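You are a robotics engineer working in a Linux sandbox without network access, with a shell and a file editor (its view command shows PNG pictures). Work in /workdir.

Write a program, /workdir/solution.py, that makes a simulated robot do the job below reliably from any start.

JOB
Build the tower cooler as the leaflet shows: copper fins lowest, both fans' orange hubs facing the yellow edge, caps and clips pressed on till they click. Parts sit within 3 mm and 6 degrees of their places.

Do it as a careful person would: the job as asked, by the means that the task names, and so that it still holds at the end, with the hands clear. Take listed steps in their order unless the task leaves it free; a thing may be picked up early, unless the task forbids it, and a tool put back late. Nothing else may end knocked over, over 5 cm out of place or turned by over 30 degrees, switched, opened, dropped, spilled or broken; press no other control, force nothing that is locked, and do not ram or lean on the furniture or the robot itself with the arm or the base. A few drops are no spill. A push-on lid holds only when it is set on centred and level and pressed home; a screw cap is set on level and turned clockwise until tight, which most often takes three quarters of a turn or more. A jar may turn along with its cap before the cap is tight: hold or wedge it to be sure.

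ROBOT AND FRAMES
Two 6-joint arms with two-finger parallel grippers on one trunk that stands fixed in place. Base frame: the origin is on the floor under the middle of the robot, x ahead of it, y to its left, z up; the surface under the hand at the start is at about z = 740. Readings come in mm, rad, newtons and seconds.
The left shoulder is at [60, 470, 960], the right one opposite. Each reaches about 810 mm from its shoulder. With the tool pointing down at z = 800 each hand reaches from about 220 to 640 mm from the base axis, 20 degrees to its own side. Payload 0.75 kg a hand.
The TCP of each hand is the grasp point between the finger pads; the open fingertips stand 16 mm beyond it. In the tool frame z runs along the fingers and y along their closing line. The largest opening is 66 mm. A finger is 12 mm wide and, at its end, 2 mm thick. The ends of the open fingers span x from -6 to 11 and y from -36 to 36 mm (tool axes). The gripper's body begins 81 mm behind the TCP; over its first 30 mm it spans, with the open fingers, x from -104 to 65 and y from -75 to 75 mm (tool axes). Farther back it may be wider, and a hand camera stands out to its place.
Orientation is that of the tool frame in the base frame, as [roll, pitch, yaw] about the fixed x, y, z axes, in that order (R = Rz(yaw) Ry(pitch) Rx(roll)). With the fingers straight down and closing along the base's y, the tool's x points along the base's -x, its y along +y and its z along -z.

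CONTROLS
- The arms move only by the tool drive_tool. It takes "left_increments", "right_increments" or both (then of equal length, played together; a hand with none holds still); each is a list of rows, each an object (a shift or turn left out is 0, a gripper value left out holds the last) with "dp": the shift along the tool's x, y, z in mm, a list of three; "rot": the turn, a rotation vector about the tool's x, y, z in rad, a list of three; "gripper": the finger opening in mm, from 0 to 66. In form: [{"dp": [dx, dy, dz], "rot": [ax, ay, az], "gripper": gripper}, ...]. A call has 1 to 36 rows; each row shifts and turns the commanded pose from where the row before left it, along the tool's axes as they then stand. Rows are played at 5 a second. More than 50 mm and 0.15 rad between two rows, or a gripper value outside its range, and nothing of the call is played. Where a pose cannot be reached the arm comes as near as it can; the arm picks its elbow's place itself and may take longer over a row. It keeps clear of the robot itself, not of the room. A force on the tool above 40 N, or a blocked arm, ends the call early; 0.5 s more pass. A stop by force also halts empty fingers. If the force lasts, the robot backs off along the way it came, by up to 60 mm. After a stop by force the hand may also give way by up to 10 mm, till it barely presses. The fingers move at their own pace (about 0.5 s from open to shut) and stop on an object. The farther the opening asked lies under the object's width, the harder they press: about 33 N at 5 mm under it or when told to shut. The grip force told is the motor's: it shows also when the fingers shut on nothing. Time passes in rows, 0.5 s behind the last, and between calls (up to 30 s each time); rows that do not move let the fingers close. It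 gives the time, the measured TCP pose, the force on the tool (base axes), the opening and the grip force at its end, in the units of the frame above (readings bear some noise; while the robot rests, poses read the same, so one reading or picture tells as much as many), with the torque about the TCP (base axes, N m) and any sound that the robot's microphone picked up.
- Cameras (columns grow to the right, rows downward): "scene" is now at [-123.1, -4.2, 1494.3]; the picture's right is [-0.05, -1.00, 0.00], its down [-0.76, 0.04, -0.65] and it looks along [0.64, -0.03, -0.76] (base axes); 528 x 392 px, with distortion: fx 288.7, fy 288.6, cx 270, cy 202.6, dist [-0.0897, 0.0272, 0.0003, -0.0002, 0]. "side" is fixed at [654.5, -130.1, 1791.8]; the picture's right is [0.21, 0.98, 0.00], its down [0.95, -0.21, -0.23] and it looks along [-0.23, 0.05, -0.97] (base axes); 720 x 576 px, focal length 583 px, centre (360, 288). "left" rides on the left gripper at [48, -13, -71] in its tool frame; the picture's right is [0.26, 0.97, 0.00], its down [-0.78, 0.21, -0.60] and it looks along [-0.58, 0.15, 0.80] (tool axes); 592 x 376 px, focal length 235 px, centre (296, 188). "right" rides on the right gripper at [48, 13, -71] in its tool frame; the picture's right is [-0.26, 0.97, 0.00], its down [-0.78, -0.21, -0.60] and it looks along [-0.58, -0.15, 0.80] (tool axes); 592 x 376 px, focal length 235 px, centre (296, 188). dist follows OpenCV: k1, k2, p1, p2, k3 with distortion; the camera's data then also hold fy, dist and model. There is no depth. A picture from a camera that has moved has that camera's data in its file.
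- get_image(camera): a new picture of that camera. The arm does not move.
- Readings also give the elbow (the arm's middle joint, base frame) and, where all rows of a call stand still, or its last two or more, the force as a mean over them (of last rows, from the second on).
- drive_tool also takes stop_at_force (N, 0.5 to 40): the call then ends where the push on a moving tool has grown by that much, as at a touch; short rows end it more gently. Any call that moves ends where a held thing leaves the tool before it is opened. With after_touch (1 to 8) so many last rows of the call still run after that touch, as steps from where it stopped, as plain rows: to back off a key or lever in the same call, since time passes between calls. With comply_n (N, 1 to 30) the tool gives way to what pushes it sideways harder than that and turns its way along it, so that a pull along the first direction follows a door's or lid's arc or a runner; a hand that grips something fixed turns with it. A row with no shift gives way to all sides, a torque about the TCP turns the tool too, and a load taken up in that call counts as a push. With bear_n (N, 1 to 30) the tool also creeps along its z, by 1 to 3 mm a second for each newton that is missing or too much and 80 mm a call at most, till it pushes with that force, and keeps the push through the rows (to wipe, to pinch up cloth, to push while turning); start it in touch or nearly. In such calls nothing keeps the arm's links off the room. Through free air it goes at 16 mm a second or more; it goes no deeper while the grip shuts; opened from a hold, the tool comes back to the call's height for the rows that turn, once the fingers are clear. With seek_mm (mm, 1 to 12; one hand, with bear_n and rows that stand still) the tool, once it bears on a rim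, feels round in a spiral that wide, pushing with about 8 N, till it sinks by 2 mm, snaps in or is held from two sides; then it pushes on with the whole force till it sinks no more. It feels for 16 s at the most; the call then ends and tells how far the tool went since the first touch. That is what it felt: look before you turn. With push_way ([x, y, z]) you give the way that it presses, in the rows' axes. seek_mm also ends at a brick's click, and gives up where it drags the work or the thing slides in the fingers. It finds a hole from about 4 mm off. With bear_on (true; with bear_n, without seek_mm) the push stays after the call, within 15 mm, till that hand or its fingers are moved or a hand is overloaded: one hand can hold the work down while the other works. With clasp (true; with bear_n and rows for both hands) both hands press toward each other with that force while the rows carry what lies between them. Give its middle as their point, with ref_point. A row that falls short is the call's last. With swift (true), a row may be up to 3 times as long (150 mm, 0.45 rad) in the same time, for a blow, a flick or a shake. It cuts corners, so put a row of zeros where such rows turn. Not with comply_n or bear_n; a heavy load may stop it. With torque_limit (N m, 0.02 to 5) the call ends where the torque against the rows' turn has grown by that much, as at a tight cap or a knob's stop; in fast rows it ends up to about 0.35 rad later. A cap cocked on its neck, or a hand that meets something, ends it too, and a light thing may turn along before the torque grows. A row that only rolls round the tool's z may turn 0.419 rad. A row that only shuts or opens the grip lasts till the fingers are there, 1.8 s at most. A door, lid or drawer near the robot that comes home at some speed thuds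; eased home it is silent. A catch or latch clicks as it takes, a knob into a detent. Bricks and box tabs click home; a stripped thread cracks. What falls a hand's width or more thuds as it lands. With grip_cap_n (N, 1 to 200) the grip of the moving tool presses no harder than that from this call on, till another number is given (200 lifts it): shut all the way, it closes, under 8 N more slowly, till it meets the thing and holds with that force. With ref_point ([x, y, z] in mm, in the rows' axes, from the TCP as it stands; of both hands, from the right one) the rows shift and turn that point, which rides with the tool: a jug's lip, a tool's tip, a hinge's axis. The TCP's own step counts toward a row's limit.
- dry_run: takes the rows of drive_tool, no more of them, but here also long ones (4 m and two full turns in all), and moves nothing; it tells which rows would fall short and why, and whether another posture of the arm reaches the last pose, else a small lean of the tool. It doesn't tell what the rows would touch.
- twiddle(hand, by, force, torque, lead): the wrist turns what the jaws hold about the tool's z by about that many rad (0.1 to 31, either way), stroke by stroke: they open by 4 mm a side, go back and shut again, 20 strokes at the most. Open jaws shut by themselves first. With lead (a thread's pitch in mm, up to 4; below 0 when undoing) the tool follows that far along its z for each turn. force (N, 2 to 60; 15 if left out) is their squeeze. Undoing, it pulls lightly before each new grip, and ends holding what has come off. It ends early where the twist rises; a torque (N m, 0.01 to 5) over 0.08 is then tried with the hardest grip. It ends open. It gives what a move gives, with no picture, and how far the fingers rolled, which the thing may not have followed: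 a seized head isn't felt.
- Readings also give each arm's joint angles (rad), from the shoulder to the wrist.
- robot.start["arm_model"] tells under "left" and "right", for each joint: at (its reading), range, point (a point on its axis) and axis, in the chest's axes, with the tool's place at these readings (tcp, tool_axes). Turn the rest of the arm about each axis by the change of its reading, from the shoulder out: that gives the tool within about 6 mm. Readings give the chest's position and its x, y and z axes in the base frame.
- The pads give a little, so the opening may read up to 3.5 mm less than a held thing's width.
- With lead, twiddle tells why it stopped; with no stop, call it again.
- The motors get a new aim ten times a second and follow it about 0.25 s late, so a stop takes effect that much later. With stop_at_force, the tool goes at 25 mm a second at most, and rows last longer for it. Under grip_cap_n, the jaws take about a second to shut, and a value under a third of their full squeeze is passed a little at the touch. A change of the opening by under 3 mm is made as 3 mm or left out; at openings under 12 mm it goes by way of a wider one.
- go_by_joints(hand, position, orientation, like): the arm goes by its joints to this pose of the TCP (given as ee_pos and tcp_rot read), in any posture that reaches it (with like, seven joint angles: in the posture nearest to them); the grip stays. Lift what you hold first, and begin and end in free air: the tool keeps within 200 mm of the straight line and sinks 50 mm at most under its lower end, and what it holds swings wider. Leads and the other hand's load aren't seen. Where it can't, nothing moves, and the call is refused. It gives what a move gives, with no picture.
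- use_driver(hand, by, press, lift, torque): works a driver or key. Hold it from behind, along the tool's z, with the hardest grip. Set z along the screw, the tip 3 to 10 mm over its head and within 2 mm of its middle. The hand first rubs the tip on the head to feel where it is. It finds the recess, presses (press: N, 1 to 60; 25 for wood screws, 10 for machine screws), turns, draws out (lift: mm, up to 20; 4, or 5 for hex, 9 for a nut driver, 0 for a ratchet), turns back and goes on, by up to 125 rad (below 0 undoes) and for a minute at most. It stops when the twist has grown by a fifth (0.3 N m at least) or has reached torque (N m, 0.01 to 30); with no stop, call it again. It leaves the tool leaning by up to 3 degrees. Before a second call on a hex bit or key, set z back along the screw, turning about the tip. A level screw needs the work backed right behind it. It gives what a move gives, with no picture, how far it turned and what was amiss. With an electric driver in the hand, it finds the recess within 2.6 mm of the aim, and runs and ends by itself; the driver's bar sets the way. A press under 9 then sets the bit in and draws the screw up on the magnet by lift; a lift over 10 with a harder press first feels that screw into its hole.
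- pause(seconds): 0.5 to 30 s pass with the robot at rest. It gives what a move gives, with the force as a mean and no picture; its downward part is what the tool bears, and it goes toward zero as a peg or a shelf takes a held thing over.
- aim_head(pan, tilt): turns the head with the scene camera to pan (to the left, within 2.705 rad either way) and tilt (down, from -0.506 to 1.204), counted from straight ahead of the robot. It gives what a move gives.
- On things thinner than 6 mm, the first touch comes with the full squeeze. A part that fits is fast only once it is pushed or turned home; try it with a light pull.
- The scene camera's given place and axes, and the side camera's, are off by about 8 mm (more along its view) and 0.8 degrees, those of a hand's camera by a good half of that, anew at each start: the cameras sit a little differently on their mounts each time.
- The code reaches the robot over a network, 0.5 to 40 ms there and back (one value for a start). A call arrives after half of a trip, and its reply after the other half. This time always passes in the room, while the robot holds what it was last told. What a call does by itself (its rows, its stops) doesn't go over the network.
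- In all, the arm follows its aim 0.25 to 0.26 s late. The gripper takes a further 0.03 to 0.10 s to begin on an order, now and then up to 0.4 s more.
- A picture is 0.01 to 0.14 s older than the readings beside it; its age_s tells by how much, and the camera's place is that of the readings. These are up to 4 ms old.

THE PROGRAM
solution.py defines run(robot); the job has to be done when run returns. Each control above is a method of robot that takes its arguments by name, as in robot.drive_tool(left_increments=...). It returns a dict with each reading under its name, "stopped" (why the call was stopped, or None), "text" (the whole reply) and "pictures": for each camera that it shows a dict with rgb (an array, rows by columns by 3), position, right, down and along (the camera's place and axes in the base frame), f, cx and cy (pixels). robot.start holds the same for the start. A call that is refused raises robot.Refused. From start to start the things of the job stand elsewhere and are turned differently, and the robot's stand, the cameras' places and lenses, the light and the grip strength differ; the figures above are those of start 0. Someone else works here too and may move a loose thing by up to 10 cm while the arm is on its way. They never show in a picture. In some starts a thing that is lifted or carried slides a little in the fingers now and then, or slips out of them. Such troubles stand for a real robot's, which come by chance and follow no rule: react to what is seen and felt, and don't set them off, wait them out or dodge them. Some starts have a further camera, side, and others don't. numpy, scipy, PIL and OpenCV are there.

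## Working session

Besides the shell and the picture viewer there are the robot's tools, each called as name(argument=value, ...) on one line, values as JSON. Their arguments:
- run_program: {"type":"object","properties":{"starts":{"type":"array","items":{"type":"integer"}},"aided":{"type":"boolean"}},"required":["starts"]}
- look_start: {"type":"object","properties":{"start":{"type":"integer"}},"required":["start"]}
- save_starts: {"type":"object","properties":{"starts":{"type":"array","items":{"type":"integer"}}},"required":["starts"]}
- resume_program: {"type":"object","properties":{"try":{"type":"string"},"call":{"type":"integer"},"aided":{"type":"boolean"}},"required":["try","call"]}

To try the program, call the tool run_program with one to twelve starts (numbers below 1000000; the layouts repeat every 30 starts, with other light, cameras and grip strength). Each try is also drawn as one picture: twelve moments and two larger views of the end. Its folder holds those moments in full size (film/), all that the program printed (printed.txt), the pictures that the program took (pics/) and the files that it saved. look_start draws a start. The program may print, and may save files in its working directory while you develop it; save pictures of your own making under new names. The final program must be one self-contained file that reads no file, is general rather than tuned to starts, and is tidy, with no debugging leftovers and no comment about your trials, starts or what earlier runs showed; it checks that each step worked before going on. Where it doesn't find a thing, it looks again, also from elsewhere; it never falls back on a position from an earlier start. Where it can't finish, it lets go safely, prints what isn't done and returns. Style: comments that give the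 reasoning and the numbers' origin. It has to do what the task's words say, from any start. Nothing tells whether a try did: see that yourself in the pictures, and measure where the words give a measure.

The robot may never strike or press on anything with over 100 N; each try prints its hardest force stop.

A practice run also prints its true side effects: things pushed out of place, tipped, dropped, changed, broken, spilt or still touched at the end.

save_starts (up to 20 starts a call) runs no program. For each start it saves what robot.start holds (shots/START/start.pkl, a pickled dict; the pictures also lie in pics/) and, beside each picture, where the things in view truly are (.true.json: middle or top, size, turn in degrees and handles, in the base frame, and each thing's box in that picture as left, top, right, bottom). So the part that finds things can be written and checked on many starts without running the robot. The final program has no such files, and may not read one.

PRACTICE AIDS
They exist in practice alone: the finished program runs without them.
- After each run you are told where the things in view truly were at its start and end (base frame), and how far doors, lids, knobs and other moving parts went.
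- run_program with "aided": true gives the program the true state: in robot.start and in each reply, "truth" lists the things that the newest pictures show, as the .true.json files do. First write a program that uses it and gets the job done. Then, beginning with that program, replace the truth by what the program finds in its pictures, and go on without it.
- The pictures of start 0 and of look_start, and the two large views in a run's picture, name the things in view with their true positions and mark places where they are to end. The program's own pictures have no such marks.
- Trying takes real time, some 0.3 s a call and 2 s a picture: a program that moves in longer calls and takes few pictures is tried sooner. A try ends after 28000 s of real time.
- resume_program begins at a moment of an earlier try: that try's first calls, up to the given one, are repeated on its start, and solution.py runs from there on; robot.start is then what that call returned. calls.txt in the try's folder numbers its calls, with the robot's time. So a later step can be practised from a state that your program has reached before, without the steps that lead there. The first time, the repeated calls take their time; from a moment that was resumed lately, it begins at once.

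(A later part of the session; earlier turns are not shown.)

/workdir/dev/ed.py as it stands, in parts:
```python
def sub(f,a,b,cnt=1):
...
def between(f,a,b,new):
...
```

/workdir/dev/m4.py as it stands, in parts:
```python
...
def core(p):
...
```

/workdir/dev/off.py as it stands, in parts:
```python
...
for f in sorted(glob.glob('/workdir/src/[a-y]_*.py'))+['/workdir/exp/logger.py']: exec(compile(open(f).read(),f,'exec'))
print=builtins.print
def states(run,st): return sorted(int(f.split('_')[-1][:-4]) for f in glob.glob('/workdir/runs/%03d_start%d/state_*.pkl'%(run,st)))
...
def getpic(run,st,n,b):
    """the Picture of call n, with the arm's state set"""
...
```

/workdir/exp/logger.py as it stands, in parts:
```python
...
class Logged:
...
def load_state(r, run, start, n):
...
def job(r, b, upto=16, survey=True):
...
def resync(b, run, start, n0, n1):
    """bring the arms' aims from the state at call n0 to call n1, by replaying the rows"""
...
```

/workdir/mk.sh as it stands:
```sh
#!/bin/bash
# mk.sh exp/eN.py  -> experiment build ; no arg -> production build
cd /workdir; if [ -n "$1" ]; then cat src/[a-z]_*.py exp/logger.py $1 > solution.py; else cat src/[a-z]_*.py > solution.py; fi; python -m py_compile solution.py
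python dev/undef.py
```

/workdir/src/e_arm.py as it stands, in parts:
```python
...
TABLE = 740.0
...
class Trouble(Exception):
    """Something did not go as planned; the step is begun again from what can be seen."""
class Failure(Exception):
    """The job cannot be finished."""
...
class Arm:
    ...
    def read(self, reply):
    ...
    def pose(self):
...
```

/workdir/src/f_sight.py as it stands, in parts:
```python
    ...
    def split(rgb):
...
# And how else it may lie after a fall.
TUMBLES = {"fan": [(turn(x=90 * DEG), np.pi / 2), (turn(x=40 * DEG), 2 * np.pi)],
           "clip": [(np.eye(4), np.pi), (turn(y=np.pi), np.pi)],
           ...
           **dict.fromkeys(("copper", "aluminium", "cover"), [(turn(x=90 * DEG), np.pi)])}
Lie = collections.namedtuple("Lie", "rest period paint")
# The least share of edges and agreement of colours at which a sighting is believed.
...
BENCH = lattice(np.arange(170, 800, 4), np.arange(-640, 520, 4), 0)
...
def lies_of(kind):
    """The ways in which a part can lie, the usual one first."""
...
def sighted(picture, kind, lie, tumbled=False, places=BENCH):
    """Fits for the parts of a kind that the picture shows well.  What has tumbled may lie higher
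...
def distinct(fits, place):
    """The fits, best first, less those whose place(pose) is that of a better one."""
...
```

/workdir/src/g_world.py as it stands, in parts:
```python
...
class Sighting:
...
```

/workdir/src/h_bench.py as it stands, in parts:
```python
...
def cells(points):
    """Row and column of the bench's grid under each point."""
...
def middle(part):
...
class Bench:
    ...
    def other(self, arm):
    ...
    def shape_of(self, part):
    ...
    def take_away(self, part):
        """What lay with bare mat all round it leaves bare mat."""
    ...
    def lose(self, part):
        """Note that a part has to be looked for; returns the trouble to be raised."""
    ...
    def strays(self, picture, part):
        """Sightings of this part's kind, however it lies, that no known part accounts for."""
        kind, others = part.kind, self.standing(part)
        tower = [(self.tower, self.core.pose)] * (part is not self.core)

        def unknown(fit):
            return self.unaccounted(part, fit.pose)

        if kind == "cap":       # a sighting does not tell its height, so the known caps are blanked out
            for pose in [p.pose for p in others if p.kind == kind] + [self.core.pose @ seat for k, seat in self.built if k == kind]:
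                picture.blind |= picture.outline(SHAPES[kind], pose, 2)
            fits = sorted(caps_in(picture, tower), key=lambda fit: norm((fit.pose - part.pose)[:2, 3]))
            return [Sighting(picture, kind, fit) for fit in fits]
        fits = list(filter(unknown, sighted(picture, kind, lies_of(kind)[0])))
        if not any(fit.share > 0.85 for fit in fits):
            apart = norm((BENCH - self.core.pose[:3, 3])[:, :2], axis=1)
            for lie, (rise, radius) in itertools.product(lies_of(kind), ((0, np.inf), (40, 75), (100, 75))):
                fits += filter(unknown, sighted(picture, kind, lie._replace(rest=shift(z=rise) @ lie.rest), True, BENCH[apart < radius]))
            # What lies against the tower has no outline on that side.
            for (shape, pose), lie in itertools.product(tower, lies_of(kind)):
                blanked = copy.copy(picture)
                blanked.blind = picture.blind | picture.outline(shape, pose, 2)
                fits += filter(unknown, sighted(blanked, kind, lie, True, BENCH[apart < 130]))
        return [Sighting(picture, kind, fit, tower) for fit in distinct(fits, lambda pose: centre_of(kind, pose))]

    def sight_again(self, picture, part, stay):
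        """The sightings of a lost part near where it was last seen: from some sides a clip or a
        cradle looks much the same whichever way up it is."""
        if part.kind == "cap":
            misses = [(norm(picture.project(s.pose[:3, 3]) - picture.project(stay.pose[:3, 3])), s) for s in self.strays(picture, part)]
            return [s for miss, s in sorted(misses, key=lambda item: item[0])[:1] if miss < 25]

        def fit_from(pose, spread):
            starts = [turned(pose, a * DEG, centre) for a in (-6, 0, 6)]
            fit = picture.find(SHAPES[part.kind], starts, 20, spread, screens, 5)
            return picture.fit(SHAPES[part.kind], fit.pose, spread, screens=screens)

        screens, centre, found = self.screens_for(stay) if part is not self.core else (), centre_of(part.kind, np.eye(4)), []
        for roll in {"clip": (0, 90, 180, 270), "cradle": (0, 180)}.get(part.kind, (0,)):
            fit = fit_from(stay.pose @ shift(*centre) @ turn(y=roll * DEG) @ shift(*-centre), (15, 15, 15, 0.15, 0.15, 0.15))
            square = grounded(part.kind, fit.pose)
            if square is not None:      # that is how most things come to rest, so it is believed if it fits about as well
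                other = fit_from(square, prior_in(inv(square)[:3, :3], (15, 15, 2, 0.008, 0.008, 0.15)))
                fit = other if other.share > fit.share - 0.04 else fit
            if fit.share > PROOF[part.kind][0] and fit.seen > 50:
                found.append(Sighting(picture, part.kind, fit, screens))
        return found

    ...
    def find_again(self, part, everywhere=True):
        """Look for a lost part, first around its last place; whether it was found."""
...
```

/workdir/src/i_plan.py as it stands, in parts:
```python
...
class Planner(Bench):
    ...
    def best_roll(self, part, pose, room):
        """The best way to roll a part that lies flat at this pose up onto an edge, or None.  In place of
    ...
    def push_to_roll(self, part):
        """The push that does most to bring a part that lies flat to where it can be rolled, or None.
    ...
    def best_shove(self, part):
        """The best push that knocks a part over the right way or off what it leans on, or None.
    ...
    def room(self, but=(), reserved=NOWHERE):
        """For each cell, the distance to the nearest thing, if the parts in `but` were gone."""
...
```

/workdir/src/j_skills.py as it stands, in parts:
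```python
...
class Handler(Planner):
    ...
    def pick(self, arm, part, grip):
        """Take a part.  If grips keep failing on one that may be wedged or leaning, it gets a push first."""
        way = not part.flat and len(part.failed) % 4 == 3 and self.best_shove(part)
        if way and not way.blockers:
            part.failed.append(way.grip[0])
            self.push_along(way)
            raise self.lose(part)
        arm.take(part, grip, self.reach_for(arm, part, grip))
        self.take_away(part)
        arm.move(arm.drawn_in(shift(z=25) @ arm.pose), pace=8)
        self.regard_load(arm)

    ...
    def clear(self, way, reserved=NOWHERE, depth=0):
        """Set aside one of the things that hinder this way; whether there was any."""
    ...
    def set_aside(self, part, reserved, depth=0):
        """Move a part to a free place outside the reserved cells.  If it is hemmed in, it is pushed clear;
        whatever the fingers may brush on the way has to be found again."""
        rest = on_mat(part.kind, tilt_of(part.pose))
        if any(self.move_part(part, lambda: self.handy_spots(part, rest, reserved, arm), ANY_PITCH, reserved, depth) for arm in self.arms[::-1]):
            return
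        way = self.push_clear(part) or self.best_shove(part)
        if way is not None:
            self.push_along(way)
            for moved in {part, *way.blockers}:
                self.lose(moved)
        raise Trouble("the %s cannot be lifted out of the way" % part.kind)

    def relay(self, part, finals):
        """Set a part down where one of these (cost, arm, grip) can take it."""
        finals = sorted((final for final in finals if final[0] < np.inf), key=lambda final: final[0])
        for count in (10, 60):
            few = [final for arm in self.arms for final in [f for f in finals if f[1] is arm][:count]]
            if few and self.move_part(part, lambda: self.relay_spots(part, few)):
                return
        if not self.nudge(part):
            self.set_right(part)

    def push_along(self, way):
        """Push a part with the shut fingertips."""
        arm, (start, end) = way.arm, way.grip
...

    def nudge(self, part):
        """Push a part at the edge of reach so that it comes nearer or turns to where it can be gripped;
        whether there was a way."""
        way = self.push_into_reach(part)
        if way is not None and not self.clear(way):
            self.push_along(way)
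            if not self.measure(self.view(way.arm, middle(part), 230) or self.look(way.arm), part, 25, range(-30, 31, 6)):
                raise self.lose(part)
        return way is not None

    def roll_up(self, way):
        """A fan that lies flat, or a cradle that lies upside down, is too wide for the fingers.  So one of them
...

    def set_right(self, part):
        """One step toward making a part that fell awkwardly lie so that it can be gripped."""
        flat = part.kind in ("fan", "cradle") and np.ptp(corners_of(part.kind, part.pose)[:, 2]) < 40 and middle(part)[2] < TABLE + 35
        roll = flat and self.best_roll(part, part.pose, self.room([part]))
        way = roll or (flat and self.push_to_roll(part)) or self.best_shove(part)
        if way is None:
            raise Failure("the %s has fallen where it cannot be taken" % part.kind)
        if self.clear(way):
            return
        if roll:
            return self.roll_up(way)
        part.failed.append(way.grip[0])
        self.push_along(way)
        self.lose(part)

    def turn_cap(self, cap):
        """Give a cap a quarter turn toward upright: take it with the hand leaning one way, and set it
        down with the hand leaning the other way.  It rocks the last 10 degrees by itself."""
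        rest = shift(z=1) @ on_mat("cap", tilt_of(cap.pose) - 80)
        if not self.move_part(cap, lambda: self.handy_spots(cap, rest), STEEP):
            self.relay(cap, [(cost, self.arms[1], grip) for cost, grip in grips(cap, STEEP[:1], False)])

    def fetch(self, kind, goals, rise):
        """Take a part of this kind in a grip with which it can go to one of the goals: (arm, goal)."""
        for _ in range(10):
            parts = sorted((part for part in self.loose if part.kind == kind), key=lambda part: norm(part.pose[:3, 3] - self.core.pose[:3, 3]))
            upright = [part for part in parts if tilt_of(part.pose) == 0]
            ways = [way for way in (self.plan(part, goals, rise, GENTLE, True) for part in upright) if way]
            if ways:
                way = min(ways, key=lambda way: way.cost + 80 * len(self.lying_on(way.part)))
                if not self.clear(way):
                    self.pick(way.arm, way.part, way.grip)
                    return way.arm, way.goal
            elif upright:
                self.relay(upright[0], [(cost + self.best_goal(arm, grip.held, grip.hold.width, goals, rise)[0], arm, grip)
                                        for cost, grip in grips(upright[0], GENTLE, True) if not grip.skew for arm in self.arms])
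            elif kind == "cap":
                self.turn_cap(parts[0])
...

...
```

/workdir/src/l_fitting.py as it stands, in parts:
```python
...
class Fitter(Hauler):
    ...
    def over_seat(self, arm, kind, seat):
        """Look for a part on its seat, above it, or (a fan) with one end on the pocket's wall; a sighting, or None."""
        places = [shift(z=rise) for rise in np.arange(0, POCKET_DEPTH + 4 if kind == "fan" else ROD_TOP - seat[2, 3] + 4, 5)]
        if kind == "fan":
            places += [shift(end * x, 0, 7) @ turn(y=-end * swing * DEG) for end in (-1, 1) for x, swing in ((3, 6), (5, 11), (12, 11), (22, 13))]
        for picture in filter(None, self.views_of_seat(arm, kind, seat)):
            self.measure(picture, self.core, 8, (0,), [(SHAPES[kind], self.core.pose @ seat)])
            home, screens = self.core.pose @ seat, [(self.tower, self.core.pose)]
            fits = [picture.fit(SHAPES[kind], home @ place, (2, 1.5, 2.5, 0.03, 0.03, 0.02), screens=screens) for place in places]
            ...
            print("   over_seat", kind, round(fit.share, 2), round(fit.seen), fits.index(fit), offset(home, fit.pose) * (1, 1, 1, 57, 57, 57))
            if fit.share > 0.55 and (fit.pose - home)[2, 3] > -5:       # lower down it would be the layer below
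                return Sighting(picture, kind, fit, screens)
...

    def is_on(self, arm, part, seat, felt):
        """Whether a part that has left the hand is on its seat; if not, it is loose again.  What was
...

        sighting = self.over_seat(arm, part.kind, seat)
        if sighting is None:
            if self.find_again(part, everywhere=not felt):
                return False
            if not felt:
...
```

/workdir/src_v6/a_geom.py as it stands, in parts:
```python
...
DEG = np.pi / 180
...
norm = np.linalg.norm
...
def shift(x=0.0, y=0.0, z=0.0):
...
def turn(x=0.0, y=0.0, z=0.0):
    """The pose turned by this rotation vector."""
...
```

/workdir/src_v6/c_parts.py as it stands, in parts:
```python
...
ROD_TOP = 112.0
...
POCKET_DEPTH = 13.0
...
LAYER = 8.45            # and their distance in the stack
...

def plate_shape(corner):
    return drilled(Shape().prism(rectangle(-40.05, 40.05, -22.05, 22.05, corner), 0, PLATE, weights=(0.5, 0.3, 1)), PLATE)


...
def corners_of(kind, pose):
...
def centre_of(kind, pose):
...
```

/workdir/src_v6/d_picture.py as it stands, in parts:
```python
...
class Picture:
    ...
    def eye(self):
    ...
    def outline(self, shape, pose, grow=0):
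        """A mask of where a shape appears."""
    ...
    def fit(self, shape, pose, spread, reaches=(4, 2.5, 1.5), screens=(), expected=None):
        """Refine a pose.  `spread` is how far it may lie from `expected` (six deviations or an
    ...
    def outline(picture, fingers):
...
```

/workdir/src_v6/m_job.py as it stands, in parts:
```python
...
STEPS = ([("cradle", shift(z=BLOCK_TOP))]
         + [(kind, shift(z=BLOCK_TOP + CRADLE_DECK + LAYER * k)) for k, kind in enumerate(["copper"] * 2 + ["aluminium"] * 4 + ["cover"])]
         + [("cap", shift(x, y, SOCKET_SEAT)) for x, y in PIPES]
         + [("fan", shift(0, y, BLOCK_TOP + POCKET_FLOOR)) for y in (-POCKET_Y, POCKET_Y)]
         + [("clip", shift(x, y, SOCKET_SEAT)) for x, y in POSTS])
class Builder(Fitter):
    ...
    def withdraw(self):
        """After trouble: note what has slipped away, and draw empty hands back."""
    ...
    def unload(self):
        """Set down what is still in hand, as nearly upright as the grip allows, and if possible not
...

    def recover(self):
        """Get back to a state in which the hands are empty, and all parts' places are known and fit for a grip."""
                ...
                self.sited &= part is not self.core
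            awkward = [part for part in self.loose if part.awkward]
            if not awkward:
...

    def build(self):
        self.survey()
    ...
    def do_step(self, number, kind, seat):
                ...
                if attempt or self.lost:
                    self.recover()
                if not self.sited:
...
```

View /workdir/v/a.png

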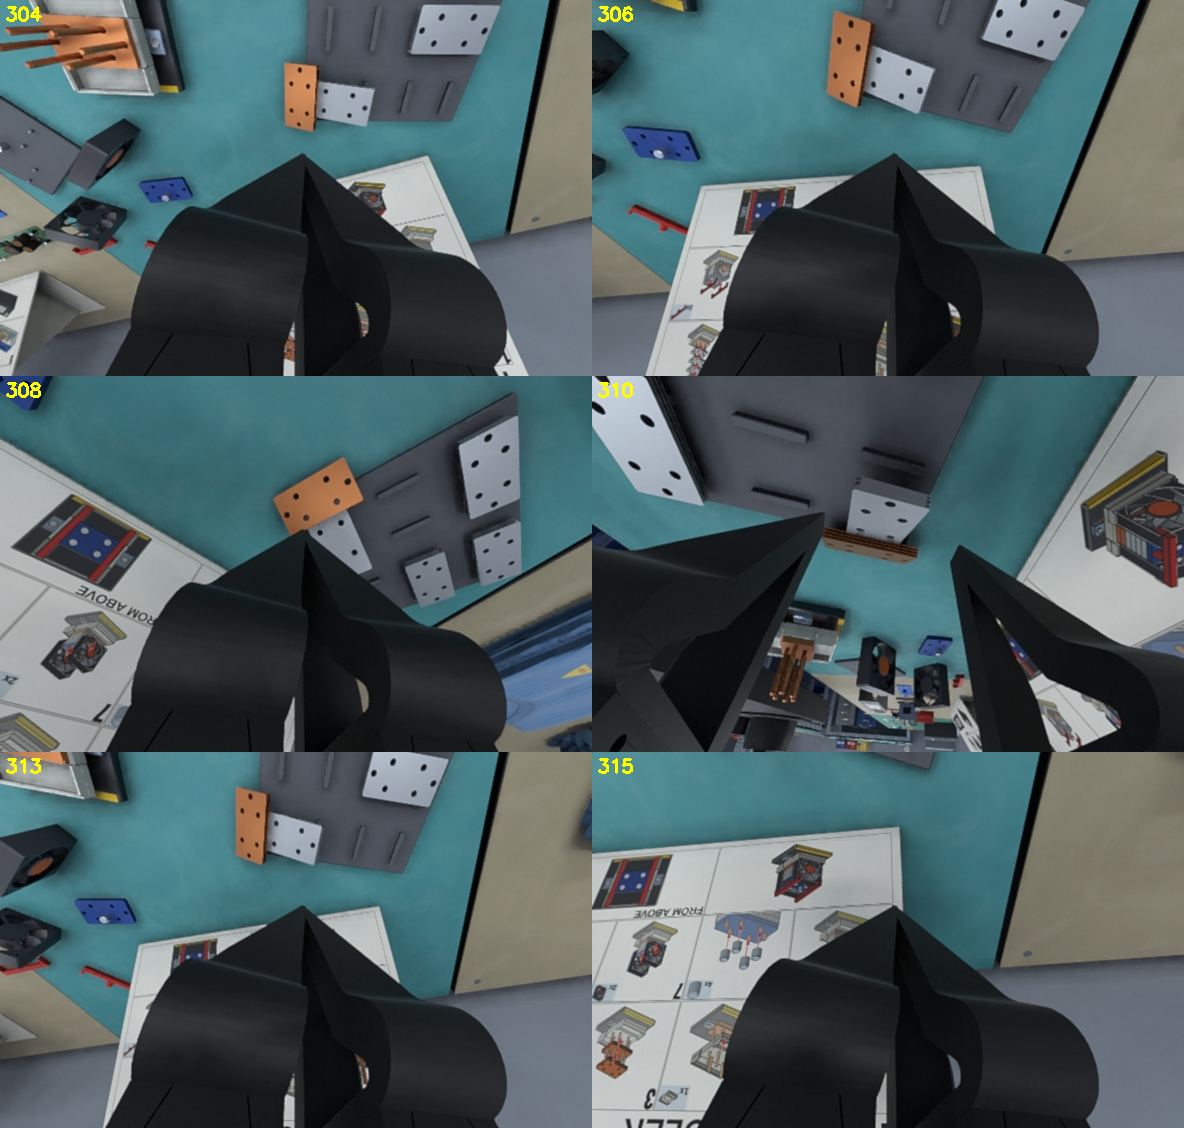

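```bash
cd /workdir && cat > /tmp/e.py <<'EOF'
exec(open('/workdir/dev/ed.py').read())
between('f_sight.py','TUMBLES = {','Lie = coll','''LEANING = [(turn(x=40 * DEG), 2 * np.pi), (turn(y=40 * DEG), 2 * np.pi)]
TUMBLES = {"fan": [(turn(x=90 * DEG), np.pi / 2), LEANING[0]], "clip": [(np.eye(4), np.pi), (turn(y=np.pi), np.pi)],
           "cradle": [(turn(x=np.pi), np.pi), (turn(x=90 * DEG), 2 * np.pi), (turn(y=90 * DEG), 2 * np.pi), *LEANING],
           **dict.fromkeys(("copper", "aluminium", "cover"), [(turn(x=90 * DEG), np.pi), *LEANING])}
''')
between('h_bench.py','''        fits = list(filter(unknown, sighted(picture, kind, lies_of(kind)[0])))''','''    def sight_again''','''        fits = list(filter(unknown, sighted(picture, kind, lies_of(kind)[0])))
        if not any(fit.share > 0.85 for fit in fits):
            # It may lie on the tower; or against or under something, and have no outline on that side.
            on_tower, blanked = BENCH[norm((BENCH - self.core.pose[:3, 3])[:, :2], axis=1) < 75], copy.copy(picture)
            blanked.blind = np.bitwise_or.reduce([picture.blind] + [picture.outline(self.shape_of(p), p.pose, 2) for p in others])
            for view, rise, places in ((picture, 0, BENCH), (picture, 40, on_tower), (picture, 100, on_tower), (blanked, 0, BENCH)):
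                for lie in lies_of(kind):
                    fits += filter(unknown, sighted(view, kind, lie._replace(rest=shift(z=rise) @ lie.rest), True, places))
        return [Sighting(picture, kind, fit, tower) for fit in distinct(fits, lambda pose: centre_of(kind, pose))]

''')
between('l_fitting.py','''        places = [shift(z=rise) for rise in np.arange(0, POCKET''','''        for picture in filter(None, self.views_of_seat''','''        places = [shift(z=rise) for rise in np.arange(0, POCKET_DEPTH + 4 if kind == "fan" else ROD_TOP - seat[2, 3] + 4, 5)]
        if kind == "fan":
            places += [shift(end * x, 0, 7) @ turn(y=-end * swing * DEG) for end in (-1, 1) for x, swing in ((3, 6), (5, 11), (12, 11), (22, 13))]
        elif kind in PLATES:    # if it is missing, the layer below looks just like it
            places.append(shift(z=-LAYER))
''')
between('l_fitting.py','''            if fit.share > 0.55 and (fit.pose - home)[2, 3] > -5''','''    def is_on''','''            if fit.share > 0.55 and (fit.pose - home)[2, 3] > -LAYER / 4:
                return Sighting(picture, kind, fit, screens)
        return None

''')
sub('l_fitting.py','''        if sighting is None:
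''','''        if sighting is None:
            felt &= part.kind not in PLATES     # these always show well
''')
sub('c_parts.py','''def plate_shape(''','''def plate_shape(''')
between('m_job.py','''    def recover(self):''','''            awkward = [part''','''    def recover(self, kind):
        """Get back to a state in which the hands are empty, and the parts' places are known and fit for a grip.
        A part that can wait is only looked for near its last place; it may show once others are gone."""
        self.withdraw()
        self.unload()
        for _ in range(15):
            for part in sorted(self.lost, key=lambda part: part is not self.core):
                needed = part is self.core or (part.kind == kind and all(other.kind != kind for other in self.loose))
                if self.find_again(part, everywhere=needed):
                    self.lost.remove(part)
                    self.sited &= part is not self.core
                elif needed:
                    raise Failure("one %s cannot be found" % part.kind)
''')
sub('m_job.py','self.recover()','self.recover(kind)')
EOF
python /tmp/e.py; grep -n '"copper", "aluminium"' src/*.py | cut -c1-170; sed -n 1,30p src/c_parts.py | cut -c1-170
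```

```text
src/f_sight.py:58:           **dict.fromkeys(("copper", "aluminium", "cover"), [(turn(x=90 * DEG), np.pi), *LEANING])}
src/h_bench.py:38:                taken |= footprint(part.kind, part.pose, 20 if kind == "fan" and part.kind in ("copper", "aluminium") else 0)
src/k_site.py:37:        core, movable = self.core, [p for p in self.loose if p.kind not in ("copper", "aluminium")]
src/k_site.py:126:            blockers = [p for p in self.loose if p.kind not in ("copper", "aluminium") and (footprint(p.kind, p.pose) & swept).any()]
# ======================================================================================
# The parts.  Sizes were measured with the hand cameras.  Each origin is the middle of the
# underside; x is the plates' long way, and the yellow edge and the hubs face -y.
# ======================================================================================
PIPES = [(-17.0, -12.0), (17.0, -12.0), (-17.0, 12.0), (17.0, 12.0)]   # these take the caps
POSTS = [(-34.0, 0.0), (34.0, 0.0)]                                    # these take the clips
ROD_TOP = 112.0
BLOCK_TOP = 28.0        # the cradle sits on the core's copper block
CRADLE_DECK = 16.0      # the fin packs sit on the cradle's deck
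POCKET_FLOOR = 9.0
POCKET_DEPTH = 13.0
POCKET_Y = 35.0
PLATE = 8.0             # thickness of a fin pack and of the cover
LAYER = 8.45            # and their distance in the stack
STACK_TOP = BLOCK_TOP + CRADLE_DECK + 6 * LAYER + PLATE
SOCKET_SEAT = ROD_TOP - 8       # a rod goes 8 mm deep into a cap or a clip
FAN_FACE = shift(z=40) @ turn(x=90 * DEG)


def drilled(shape, z):
    for x, y in PIPES + POSTS:
        shape.mark(circle(x, y, 3.25, 12), z, weight=1.3)
    return shape


def core_shape():
    s = Shape(3.0).prism(rectangle(-64.8, 64.8, -55.1, 55.1), 0, 15.6, weights=(0.4, 0.4, 1))
    s.mark(rectangle(-60.4, 60.4, -55.3, -47.7), 16.1)
    s.prism(rectangle(-39.6, 39.6, -19.3, 19.3), 15.6, 28.3, weights=(0.3, 0.3, 1))
    for x0, x1 in ((-59.8, -41), (41, 59.8)):
```

```bash
cd /workdir && cat > /tmp/e.py <<'EOF'
exec(open('/workdir/dev/ed.py').read())
sub('c_parts.py','''FAN_FACE = shift''','''PACKS = ("copper", "aluminium")
PLATES = PACKS + ("cover",)
FAN_FACE = shift''')
sub('f_sight.py','("copper", "aluminium", "cover")','PLATES')
sub('h_bench.py','("copper", "aluminium")','PACKS')
sub('k_site.py','("copper", "aluminium")','PACKS',2)
between('m_job.py','''    def recover(self, kind):''','''    def build(''','''    def recover(self, kind):
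        """Get back to a state in which the hands are empty, and the parts' places are known and fit for a grip.
        Trouble with a part that can wait is left for later: it may be easier once others are gone."""
        self.withdraw()
        self.unload()
        for _ in range(15):
            for part in sorted(self.lost, key=lambda part: part is not self.core):
                if self.find_again(part, everywhere=part.kind in ("core", kind)):
                    self.lost.remove(part)
                    self.sited &= part is not self.core
                elif part is self.core:
                    raise Failure("the core cannot be found")
            if not any(self.set_right(part) for part in self.loose if part.awkward):
                return
        raise Failure("a part has fallen and cannot be set right")

''')
between('j_skills.py','''    def set_right(self, part):''','''    def turn_cap''','''    def set_right(self, part):
        """One step toward making a part that fell awkwardly lie so that it can be gripped; whether there was one."""
        flat = part.kind in ("fan", "cradle") and np.ptp(corners_of(part.kind, part.pose)[:, 2]) < 40 and middle(part)[2] < TABLE + 35
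        roll = flat and self.best_roll(part, part.pose, self.room([part]))
        way = roll or (flat and self.push_to_roll(part)) or self.best_shove(part)
        if way is not None and not self.clear(way):
            if roll:
                self.roll_up(way)
            else:
                self.shove(way)
        return way is not None

''')
sub('j_skills.py','''    def nudge(self, part):''','''    def shove(self, way):
        """A push after which the part, and whatever the fingers may have brushed, has to be found again."""
        way.part.failed.append(way.grip[0])
        self.push_along(way)
        for part in {way.part, *way.blockers}:
            self.lose(part)

    def nudge(self, part):''')
sub('j_skills.py','''            part.failed.append(way.grip[0])
            self.push_along(way)
            raise self.lose(part)
''','''            self.shove(way)
            raise Trouble("the %s had to be pushed free" % part.kind)
''')
sub('j_skills.py','''        """Move a part to a free place outside the reserved cells.  If it is hemmed in, it is pushed clear;
        whatever the fingers may brush on the way has to be found again."""''','''        """Move a part to a free place outside the reserved cells.  If it is hemmed in, it is pushed clear."""''')
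sub('j_skills.py','''            self.push_along(way)
            for moved in {part, *way.blockers}:
                self.lose(moved)
''','''            self.shove(way)
''')
sub('j_skills.py','''        if not self.nudge(part):
            self.set_right(part)
''','''        if not self.nudge(part):
            if not self.set_right(part):
                raise Failure("the %s lies where it cannot be taken" % part.kind)
            raise Trouble("the %s had to be pushed free" % part.kind)
''')
sub('j_skills.py','''            parts = sorted((part for part in self.loose if part.kind == kind), key=lambda part: norm(part.pose[:3, 3] - self.core.pose[:3, 3]))
''','''            parts = [part for part in self.loose if part.kind == kind and not part.awkward]
            if not parts:
                raise Failure("no %s can be found that lies fit for a grip" % kind)
            parts.sort(key=lambda part: norm(part.pose[:3, 3] - self.core.pose[:3, 3]))
''')
EOF
python /tmp/e.py; grep -n "set_right\|self.lost" src/*.py | cut -c1-160
cat > exp/e81.py <<'EOF'
def run(robot):
    r=Logged(robot); import glob
    st=START; n1=CALL
    n0=max(n for n in [int(f.split('_')[-1][:-4]) for f in glob.glob('/workdir/runs/048_start%d/state_*.pkl'%st)] if n<=n1)
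    b=load_state(r,48,st,n0); resync(b,48,st,n0,n1); r.n=n1
    part=min([p for p in b.loose if p.kind==KIND],key=lambda p:norm(middle(p)-b.core.pose[:3,3])); b.take_away(part); part.pose=shift(*PLACE); b.lost.append(part)
    job(r,b,UPTO,survey=False)
START,CALL,KIND,PLACE,UPTO=28,301,'copper',(457,177,876),5
EOF
./mk.sh exp/e81.py
```

```text
src/h_bench.py:50:        self.lost = []                  # parts that are not where they were
src/h_bench.py:85:        self.lost.append(part)
src/h_bench.py:149:        self.lost = [Stay(kind, shift(450, -100, TABLE)) for kind in COUNTS for _ in range(COUNTS[kind] - sum(p.kind == kind for p in parts))
src/h_bench.py:150:        self.core = next(part for part in parts + self.lost if part.kind == "core")
src/j_skills.py:152:            if not self.set_right(part):
src/j_skills.py:167:        self.lost.remove(way.part)
src/j_skills.py:219:    def set_right(self, part):
src/m_job.py:26:        self.lost.append(part)
src/m_job.py:29:        self.lost.remove(part)
src/m_job.py:48:                self.lost.append(part)
src/m_job.py:59:        unsure = sum((footprint(part.kind, part.pose, 100) for part in self.lost), NOWHERE)
src/m_job.py:77:            for part in sorted(self.lost, key=lambda part: part is not self.core):
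src/m_job.py:79:                    self.lost.remove(part)
src/m_job.py:83:            if not any(self.set_right(part) for part in self.loose if part.awkward):
src/m_job.py:95:                if attempt or self.lost:
```

resume_program(try="runs/048_start28", call=301, aided=true)

```text
start 28: the program ran to its end; ended at 667 s after 116 calls; force stops 0; side effects: none; picture: runs/049_start28/film.png
truly, at the start (base frame, mm): cooler core middle [504.0, 59.0, 796.0], turned 71.0 degrees; fan cradle middle [324.0, -60.0, 751.0], turned 131.0 degrees; copper fin pack middle [428.0, 259.0, 759.0], turned -112.0 degrees; copper fin pack middle [537.0, 332.0, 759.0], turned -112.0 degrees; aluminium fin pack middle [398.0, 388.0, 759.0], turned -112.0 degrees; aluminium fin pack middle [497.0, 232.0, 759.0], turned -112.0 degrees; aluminium fin pack middle [358.0, 287.0, 759.0], turned -112.0 degrees; aluminium fin pack middle [468.0, 360.0, 759.0], turned -112.0 degrees; top cover middle [539.0, -97.0, 744.0], turned -104.0 degrees; cooler fan middle [531.0, -236.0, 780.0], turned 44.0 degrees; cooler fan middle [439.0, -99.0, 780.0], turned 114.0 degrees; pipe cap middle [392.0, -330.0, 746.0], turned -159.0 degrees; pipe cap middle [378.0, -264.0, 754.0], turned 44.0 degrees; pipe cap middle [546.0, -97.0, 754.0], turned 17.0 degrees; pipe cap middle [275.0, -170.0, 746.0], turned -145.0 degrees; fan clip middle [679.0, -201.0, 746.0], turned 128.0 degrees
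truly, at the end (base frame, mm): cooler core middle [336.0, 3.0, 796.0], turned 66.0 degrees; fan cradle middle [337.0, 3.0, 779.0], turned 66.0 degrees; copper fin pack middle [337.0, 2.0, 788.0], turned -114.0 degrees; copper fin pack middle [336.0, 2.0, 797.0], turned 66.0 degrees; aluminium fin pack middle [337.0, 3.0, 814.0], turned 66.0 degrees; aluminium fin pack middle [511.0, 234.0, 759.0], turned -119.0 degrees; aluminium fin pack middle [336.0, 2.0, 805.0], turned -114.0 degrees; aluminium fin pack middle [468.0, 360.0, 759.0], turned -112.0 degrees; top cover middle [539.0, -97.0, 744.0], turned -104.0 degrees; cooler fan middle [531.0, -236.0, 780.0], turned 44.0 degrees; cooler fan middle [439.0, -99.0, 780.0], turned 114.0 degrees; pipe cap middle [392.0, -330.0, 746.0], turned -159.0 degrees; pipe cap middle [378.0, -264.0, 754.0], turned 44.0 degrees; pipe cap middle [546.0, -97.0, 754.0], turned 17.0 degrees; pipe cap middle [275.0, -170.0, 746.0], turned -145.0 degrees; fan clip middle [679.0, -201.0, 746.0], turned 128.0 degrees
309 Once more, as the aluminium is not where it was.
417 built 5 cpu 15
```

```bash
cd /workdir && sed -i "s/^START,CALL.*/START,CALL,KIND,PLACE,UPTO=21,338,'aluminium',(343,-5,810),6/" exp/e81.py && ./mk.sh exp/e81.py && cat > dev/seat2.py <<'EOF'
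import sys; sys.path.insert(0,'/workdir/dev')
from off import *
import re,off
def case(run,st,ns,k):
    b=load_state(None,run,st,max(n for n in states(run,st) if n<ns[0])); kind,seat=STEPS[k]
    for n in ns:
        arm,pic,tr=getpic(run,st,n,b)
        b.views_of_seat=lambda *a:[pic]
        s=b.over_seat(arm,kind,seat); print(st,n,s is not None)
case(48,21,[341,343,345,348],4)
case(48,21,[325],3); case(48,21,[302],2); case(48,21,[542],6)
EOF
sed -i 's/^print=builtins.print/print=builtins.print/' dev/off.py; python dev/seat2.py 2>&1 | grep -v "measure" | cut -c1-150
```

```text
   over_seat aluminium 0.76 86 0 [ 0.39 -0.15 -5.63 -0.86 -1.63  0.05]
21 341 False
   over_seat aluminium 0.94 92 0 [ 0.26  0.13 -6.66  0.33  0.05 -0.19]
21 343 False
   over_seat aluminium 0.95 98 0 [ 0.51  0.09 -6.56  1.25  0.44 -0.3 ]
21 345 False
   over_seat aluminium 0.88 92 0 [-0.06  0.48 -3.17  1.98  1.83 -0.04]
21 348 False
   over_seat aluminium 0.84 86 0 [ 0.38 -0.18  0.63 -0.21 -0.58  0.03]
21 325 True
   over_seat copper 0.96 86 0 [0.57 0.03 0.3  0.1  0.02 0.15]
21 302 True
   over_seat aluminium 0.95 110 0 [-0.27 -0.3  -4.64 -0.12 -0.49 -0.65]
21 542 False
```

resume_program(try="runs/048_start21", call=338, aided=true)

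```text
start 21: the program ran to its end; ended at 2845 s after 1254 calls; force stops 0; side effects: cool fins2 on the floor; picture: runs/050_start21/film.png
truly, at the start (base frame, mm): cooler core middle [512.0, 26.0, 796.0], turned -74.0 degrees; fan cradle middle [462.0, -128.0, 751.0], turned 4.0 degrees; copper fin pack middle [508.0, 200.0, 759.0], turned -103.0 degrees; copper fin pack middle [605.0, 289.0, 759.0], turned -103.0 degrees; aluminium fin pack middle [459.0, 322.0, 759.0], turned -103.0 degrees; aluminium fin pack middle [581.0, 184.0, 759.0], turned -103.0 degrees; aluminium fin pack middle [435.0, 217.0, 759.0], turned -103.0 degrees; aluminium fin pack middle [532.0, 306.0, 759.0], turned -103.0 degrees; top cover middle [595.0, -173.0, 744.0], turned -8.0 degrees; cooler fan middle [603.0, -257.0, 780.0], turned 41.0 degrees; cooler fan middle [701.0, -300.0, 780.0], turned -156.0 degrees; pipe cap middle [409.0, -49.0, 746.0], turned -126.0 degrees; pipe cap middle [313.0, -107.0, 746.0], turned -12.0 degrees; pipe cap middle [631.0, -120.0, 746.0], turned 91.0 degrees; pipe cap middle [534.0, -276.0, 746.0], turned -143.0 degrees; fan clip middle [597.0, -387.0, 746.0], turned -165.0 degrees
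truly, at the end (base frame, mm): cooler core middle [344.0, -3.0, 796.0], turned -54.0 degrees; fan cradle middle [344.0, -3.0, 779.0], turned 126.0 degrees; copper fin pack middle [344.0, -3.0, 788.0], turned -54.0 degrees; copper fin pack middle [344.0, -3.0, 797.0], turned -54.0 degrees; aluminium fin pack middle [887.0, -257.0, 4.0], turned 171.0 degrees; aluminium fin pack middle [581.0, 184.0, 759.0], turned -103.0 degrees; aluminium fin pack middle [344.0, -3.0, 805.0], turned -55.0 degrees; aluminium fin pack middle [344.0, -4.0, 814.0], turned -54.0 degrees; top cover middle [595.0, -173.0, 744.0], turned -8.0 degrees; cooler fan middle [603.0, -257.0, 780.0], turned 41.0 degrees; cooler fan middle [701.0, -300.0, 780.0], turned -156.0 degrees; pipe cap middle [383.0, -103.0, 746.0], turned -173.0 degrees; pipe cap middle [313.0, -107.0, 746.0], turned -12.0 degrees; pipe cap middle [631.0, -120.0, 746.0], turned 91.0 degrees; pipe cap middle [534.0, -276.0, 746.0], turned -143.0 degrees; fan clip middle [597.0, -387.0, 746.0], turned -165.0 degrees
430 Once more, as the fingers missed the aluminium.
499 Once more, as the aluminium is not where it was.
993 Once more, as the aluminium sits oddly in the fingers.
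1253 Once more, as the fingers missed the aluminium.
1585 FAIL a aluminium has been dropped and cannot be found
1592 built 5 cpu 466
```

```bash
cd /workdir; wc -l src/*.py; cat exp/e81.py | head -60; grep -v "examine" runs/050_start21/debug.txt | cut -c1-170 | head -120
```

```text
    88 src/a_geom.py
    93 src/b_shape.py
   148 src/c_parts.py
   201 src/d_picture.py
   265 src/e_arm.py
   242 src/f_sight.py
   180 src/g_world.py
   262 src/h_bench.py
   344 src/i_plan.py
   339 src/j_skills.py
   147 src/k_site.py
   247 src/l_fitting.py
   111 src/m_job.py
    11 src/z_run.py
  2678 total
def run(robot):
    r=Logged(robot); import glob
    st=START; n1=CALL
    n0=max(n for n in [int(f.split('_')[-1][:-4]) for f in glob.glob('/workdir/runs/048_start%d/state_*.pkl'%st)] if n<=n1)
    b=load_state(r,48,st,n0); resync(b,48,st,n0,n1); r.n=n1
    part=min([p for p in b.loose if p.kind==KIND],key=lambda p:norm(middle(p)-b.core.pose[:3,3])); b.take_away(part); part.pose=shift(*PLACE); b.lost.append(part)
    job(r,b,UPTO,survey=False)
START,CALL,KIND,PLACE,UPTO=21,338,'aluminium',(343,-5,810),6
 338   STEP 4 aluminium
 374    push along aluminium [-18.94  12.61  32.9    0.     0.    -0.  ]
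 380    heard: thud
 423    measure aluminium 0.57 169 [ 4.64  2.53  1.6   0.05 -0.77  0.22] [0.67 0.67]
 425    measure aluminium 0.55 156 [-1.27 -1.54  0.69  0.96 -0.52  1.12] [0.42 0.81]
 429    pick aluminium left pitch 0 skew 0 miss [ 0.72 -0.66  1.89] width 19.1 44.1 32.7
 430 Once more, as the fingers missed the aluminium.
 499    measure aluminium 0.38 208 [11.7   8.92  1.56  0.05  0.02  0.45] [0.   0.94]
 499 Once more, as the aluminium is not where it was.
 598    push along aluminium [-25.45 -18.66 -24.58   0.     0.    -0.  ]
 764    push along aluminium [ -2.32  22.74 -32.82   0.    -0.    -0.  ]
 798    measure aluminium 0.99 209 [-0.24 -0.44  0.28  0.1  -0.07  0.3 ] [1. 1.]
 800    measure aluminium 0.97 208 [ 0.33  0.01 -0.12 -0.01 -0.04  0.  ] [1. 1.]
 804    pick aluminium left pitch 0 skew 0 miss [-0.27  0.96 -0.45] width 42.8 44.1 32.8
 806    load aluminium 0.94 188 [-0.45  0.01 -0.04  0.14  0.01 -0.03]
 806    vantage 0.79 [ -0. -50.   0.]
 808    load aluminium 0.89 188 [ 0.05 -0.02 -0.03  0.13 -0.07 -0.05]
 808    measure core 0.84 281 [-0.74  1.92 -0.04  0.07  0.05  0.96] [0.   0.29 0.67]
 814    hover h 3 miss [-0.29  0.24  0.8 ]
 815    sinks to 33.7: 36.8 [-0.53  0.71 -0.2  -0.27 -0.4 ] False
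 816    sinks to -3.0: 0.7 [-0.74  0.04  0.02 -0.47 -0.26] False
 819    measure core 0.79 364 [ 0.49 -0.21  0.23 -0.04  0.02 -0.02] [0.   0.14 0.67]
 819    over_seat aluminium 0.85 118 0 [-0.11  0.31  0.91 -0.29  0.11  0.25]
 819    near [-0.11  0.31  0.91 -0.29  0.11  0.25]
 819   STEP 5 aluminium
 822    measure aluminium 0.81 51 [ 5.07  0.85 -0.34  0.73 -0.07  0.05] [0.67 0.61]
 824    measure aluminium 0.73 45 [ 0.22  0.03  0.84 -0.56 -0.09  0.14] [0.33 0.67]
 828    pick aluminium right pitch 0 skew 0 miss [ 0.51 -0.15 -0.08] width 43.2 44.1 33.3
 830    load aluminium 0.26 188 [-0.1   0.31  0.07  0.09  0.28 -0.33]
 830    LOAD aluminium 0.44 189 [-6.01 -0.12  3.81 -0.12  6.04  0.36]
 830    LOAD aluminium 0.56 177 [-4.68 -0.28  6.86  1.05 -1.27 -0.24]
 830    vantage 0.89 [  0. 100.   0.]
 832    load aluminium 0.8 178 [-0.05  0.26  0.81  1.9   0.02 -0.1 ]
 832    measure core 0.77 328 [-1.09 -1.27  2.92 -0.28  0.11  0.1 ] [0.67 0.14 0.67]
 836    hover h 6 miss [0.48 0.08 6.81]
 837    sinks to 25.2: 23.4 [ 0.47 -0.73 -0.18  0.17  0.01] False
 838    sinks to -3.0: -4.2 [-0.82  0.48  0.06 -0.2  -0.04] False
 841    measure core 0.8 272 [-0.25  0.19  0.07  0.08  0.16 -0.03] [0.17 0.14 0.5 ]
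 841    over_seat aluminium 0.89 93 0 [ 0.06  0.26 -6.94  0.02 -0.06  0.05]
 844    measure core 0.87 383 [ 1.22  1.35 -3.41 -0.02 -0.36 -0.04] [0.   0.29 0.75]
 844    over_seat aluminium 0.91 88 0 [ 0.23 -0.02 -6.96 -0.23 -0.23  0.04]
 846    measure core 0.87 362 [-0.17  0.09  0.39  0.14  0.05 -0.04] [0.   0.14 0.33]
 846    over_seat aluminium 0.95 94 0 [ 0.34 -0.01 -6.83 -0.27 -1.05 -0.11]
 849    measure core 0.81 316 [-0.18 -1.32  2.71 -0.07 -0.04 -0.05] [0.   0.21 0.42]
 849    over_seat aluminium 0.91 91 0 [ 0.25 -0.04 -5.49  0.04  0.31  0.13]
 929    push along aluminium [ 22.2   15.89 -29.23   0.     0.    -0.  ]
 941    push along aluminium [-20.98   8.6  -32.95   0.    -0.     0.  ]
 985    measure aluminium 0.65 111 [-2.34  0.91 -3.24  0.54 -2.51 -1.37] [0.79 0.67]
 987    measure aluminium 0.62 131 [ 0.12 -0.48  2.86 -0.62  0.43 -0.42] [0.5  0.69]
 991    pick aluminium right pitch 0 skew 0 miss [ 0.54 -0.04  0.81] width 43.5 44.1 33.1
 993    load aluminium 0.36 190 [-0.62  0.29  0.08 -0.14  0.23 -0.92]
 993 Once more, as the aluminium sits oddly in the fingers.
 996    load aluminium 0.26 190 [-0.09 -0.37 -0.85  0.18 -0.59 -0.17]
 996    LOAD aluminium 0.41 191 [ 2.32 -0.25 -3.78  0.38  4.81  0.06]
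 998    put miss [1.68 0.47 2.58]
1002    measure aluminium 0.97 208 [-0.15  1.44  1.4   0.05  0.04  0.67] [1.   0.97]
1004    measure aluminium 0.9 208 [-0.03 -0.07 -0.01 -0.04 -0.02  0.03] [1. 1.]
1006    measure aluminium 0.96 207 [-0.13  0.14 -0.09  0.04 -0.02 -0.02] [1.   0.94]
1010    pick aluminium right pitch 0 skew 0 miss [ 2.29 -0.77  1.64] width 42.8 44.1 32.7
1012    load aluminium 0.9 188 [-0.02 -0.06  0.23  0.24 -0.53 -0.23]
1012    vantage 0.85 [-0. 50.  0.]
1014    load aluminium 0.86 188 [ 0.08  0.02 -0.07  0.03 -0.08  0.01]
1014    measure core 0.79 246 [-0.5  -0.55  0.34 -0.19  0.15  0.1 ] [0.08 0.29 0.67]
1018    hover h 6 miss [-0.18 -0.22  5.11]
1019    sinks to 25.2: 25.5 [ 0.39 -0.36 -0.13  0.05 -0.05] False
1020    sinks to -3.0: -3.1 [ 0.15  0.02  0.25 -0.04  0.05] False
1023    measure core 0.8 323 [-0.    0.19 -0.15  0.1  -0.04  0.02] [0.17 0.21 0.58]
1023    over_seat aluminium 0.93 133 0 [-0.66  0.34 -6.58 -0.21 -0.64  0.1 ]
1025    measure core 0.78 390 [-0.48  0.5   0.49 -0.01  0.11 -0.04] [0.   0.43 0.75]
1025    over_seat aluminium 0.91 116 0 [-0.33  0.62 -6.06 -0.34 -0.26  0.07]
1027    measure core 0.77 384 [ 0.61  0.2  -1.23  0.16 -0.26  0.18] [0.   0.21 0.58]
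1027    over_seat aluminium 0.9 139 0 [-0.38  0.59 -5.18 -1.28 -0.37 -0.11]
1030    measure core 0.83 377 [ 0.83  0.97 -2.23  0.14  0.22 -0.23] [0.   0.36 0.75]
1030    over_seat aluminium 0.95 118 0 [-0.4   0.49 -6.98 -0.19 -0.41  0.06]
1168    push along aluminium [ 33.48  -3.59 -21.59   0.     0.     0.  ]
1246    measure aluminium 0.74 149 [-0.39  0.3  -5.72  0.86  1.06 -0.07] [0.71 0.83]
1248    measure aluminium 0.58 182 [ 5.39 -0.64  5.85  0.26  1.78 -0.32] [0.25 0.75]
1252    pick aluminium left pitch 0 skew 0 miss [ 0.55 -0.72 -0.97] width 0.0 44.1 26.0
1253 Once more, as the fingers missed the aluminium.
1307    measure aluminium 0.86 132 [-0.    1.21 -0.07  2.79 -1.46 -0.1 ] [0.75 0.61]
1309    measure aluminium 0.79 128 [-0.02  0.33 -0.67  0.49 -0.44  0.09] [0.5  0.61]
1313    pick aluminium right pitch 0 skew 0 miss [ 0.49  0.09 -0.89] width 43.0 44.1 32.9
1315    load aluminium 0.7 189 [ 0.42 -0.07  0.62  0.63  0.51 -0.18]
1315    vantage 0.86 [ 0. 50.  0.]
1317    load aluminium 0.86 189 [ 0.04  0.09  0.09  0.54 -0.13  0.01]
1317    measure core 0.77 235 [-1.09 -2.    3.14 -0.36 -0.02 -0.08] [0.   0.29 0.67]
1321    hover h 6 miss [-0.11  0.14  6.62]
1322    sinks to 25.2: 25.1 [-0.48 -0.15 -0.25  0.04  0.04] False
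1323    sinks to -3.0: -2.6 [-0.66 -0.37 -0.28 -0.02 -0.  ] False
1326    measure core 0.78 303 [ 0.12  0.3  -0.3   0.13 -0.02 -0.04] [0.17 0.14 0.75]
1326    over_seat aluminium 0.93 125 0 [-0.4   0.39 -6.18  0.03 -0.23  0.08]
1328    measure core 0.79 393 [-0.6   0.29  0.82 -0.09  0.12 -0.04] [0.   0.43 0.92]
1328    over_seat aluminium 0.93 111 0 [ 0.01  0.44 -6.62 -0.47 -0.37  0.24]
1330    measure core 0.75 379 [ 0.23  0.09 -0.84  0.02 -0.23  0.31] [0.   0.29 0.58]
1330    over_seat aluminium 0.9 114 0 [ 0.09  0.63 -5.41  0.03  0.18 -0.18]
1333    measure core 0.87 376 [ 0.99  1.29 -2.47  0.3   0.15 -0.33] [0.   0.36 0.75]
1333    over_seat aluminium 0.92 130 0 [ 0.25  0.39 -6.88 -0.14  0.27 -0.02]
1585 FAIL a aluminium has been dropped and cannot be found
1592 built 5 cpu 466
```

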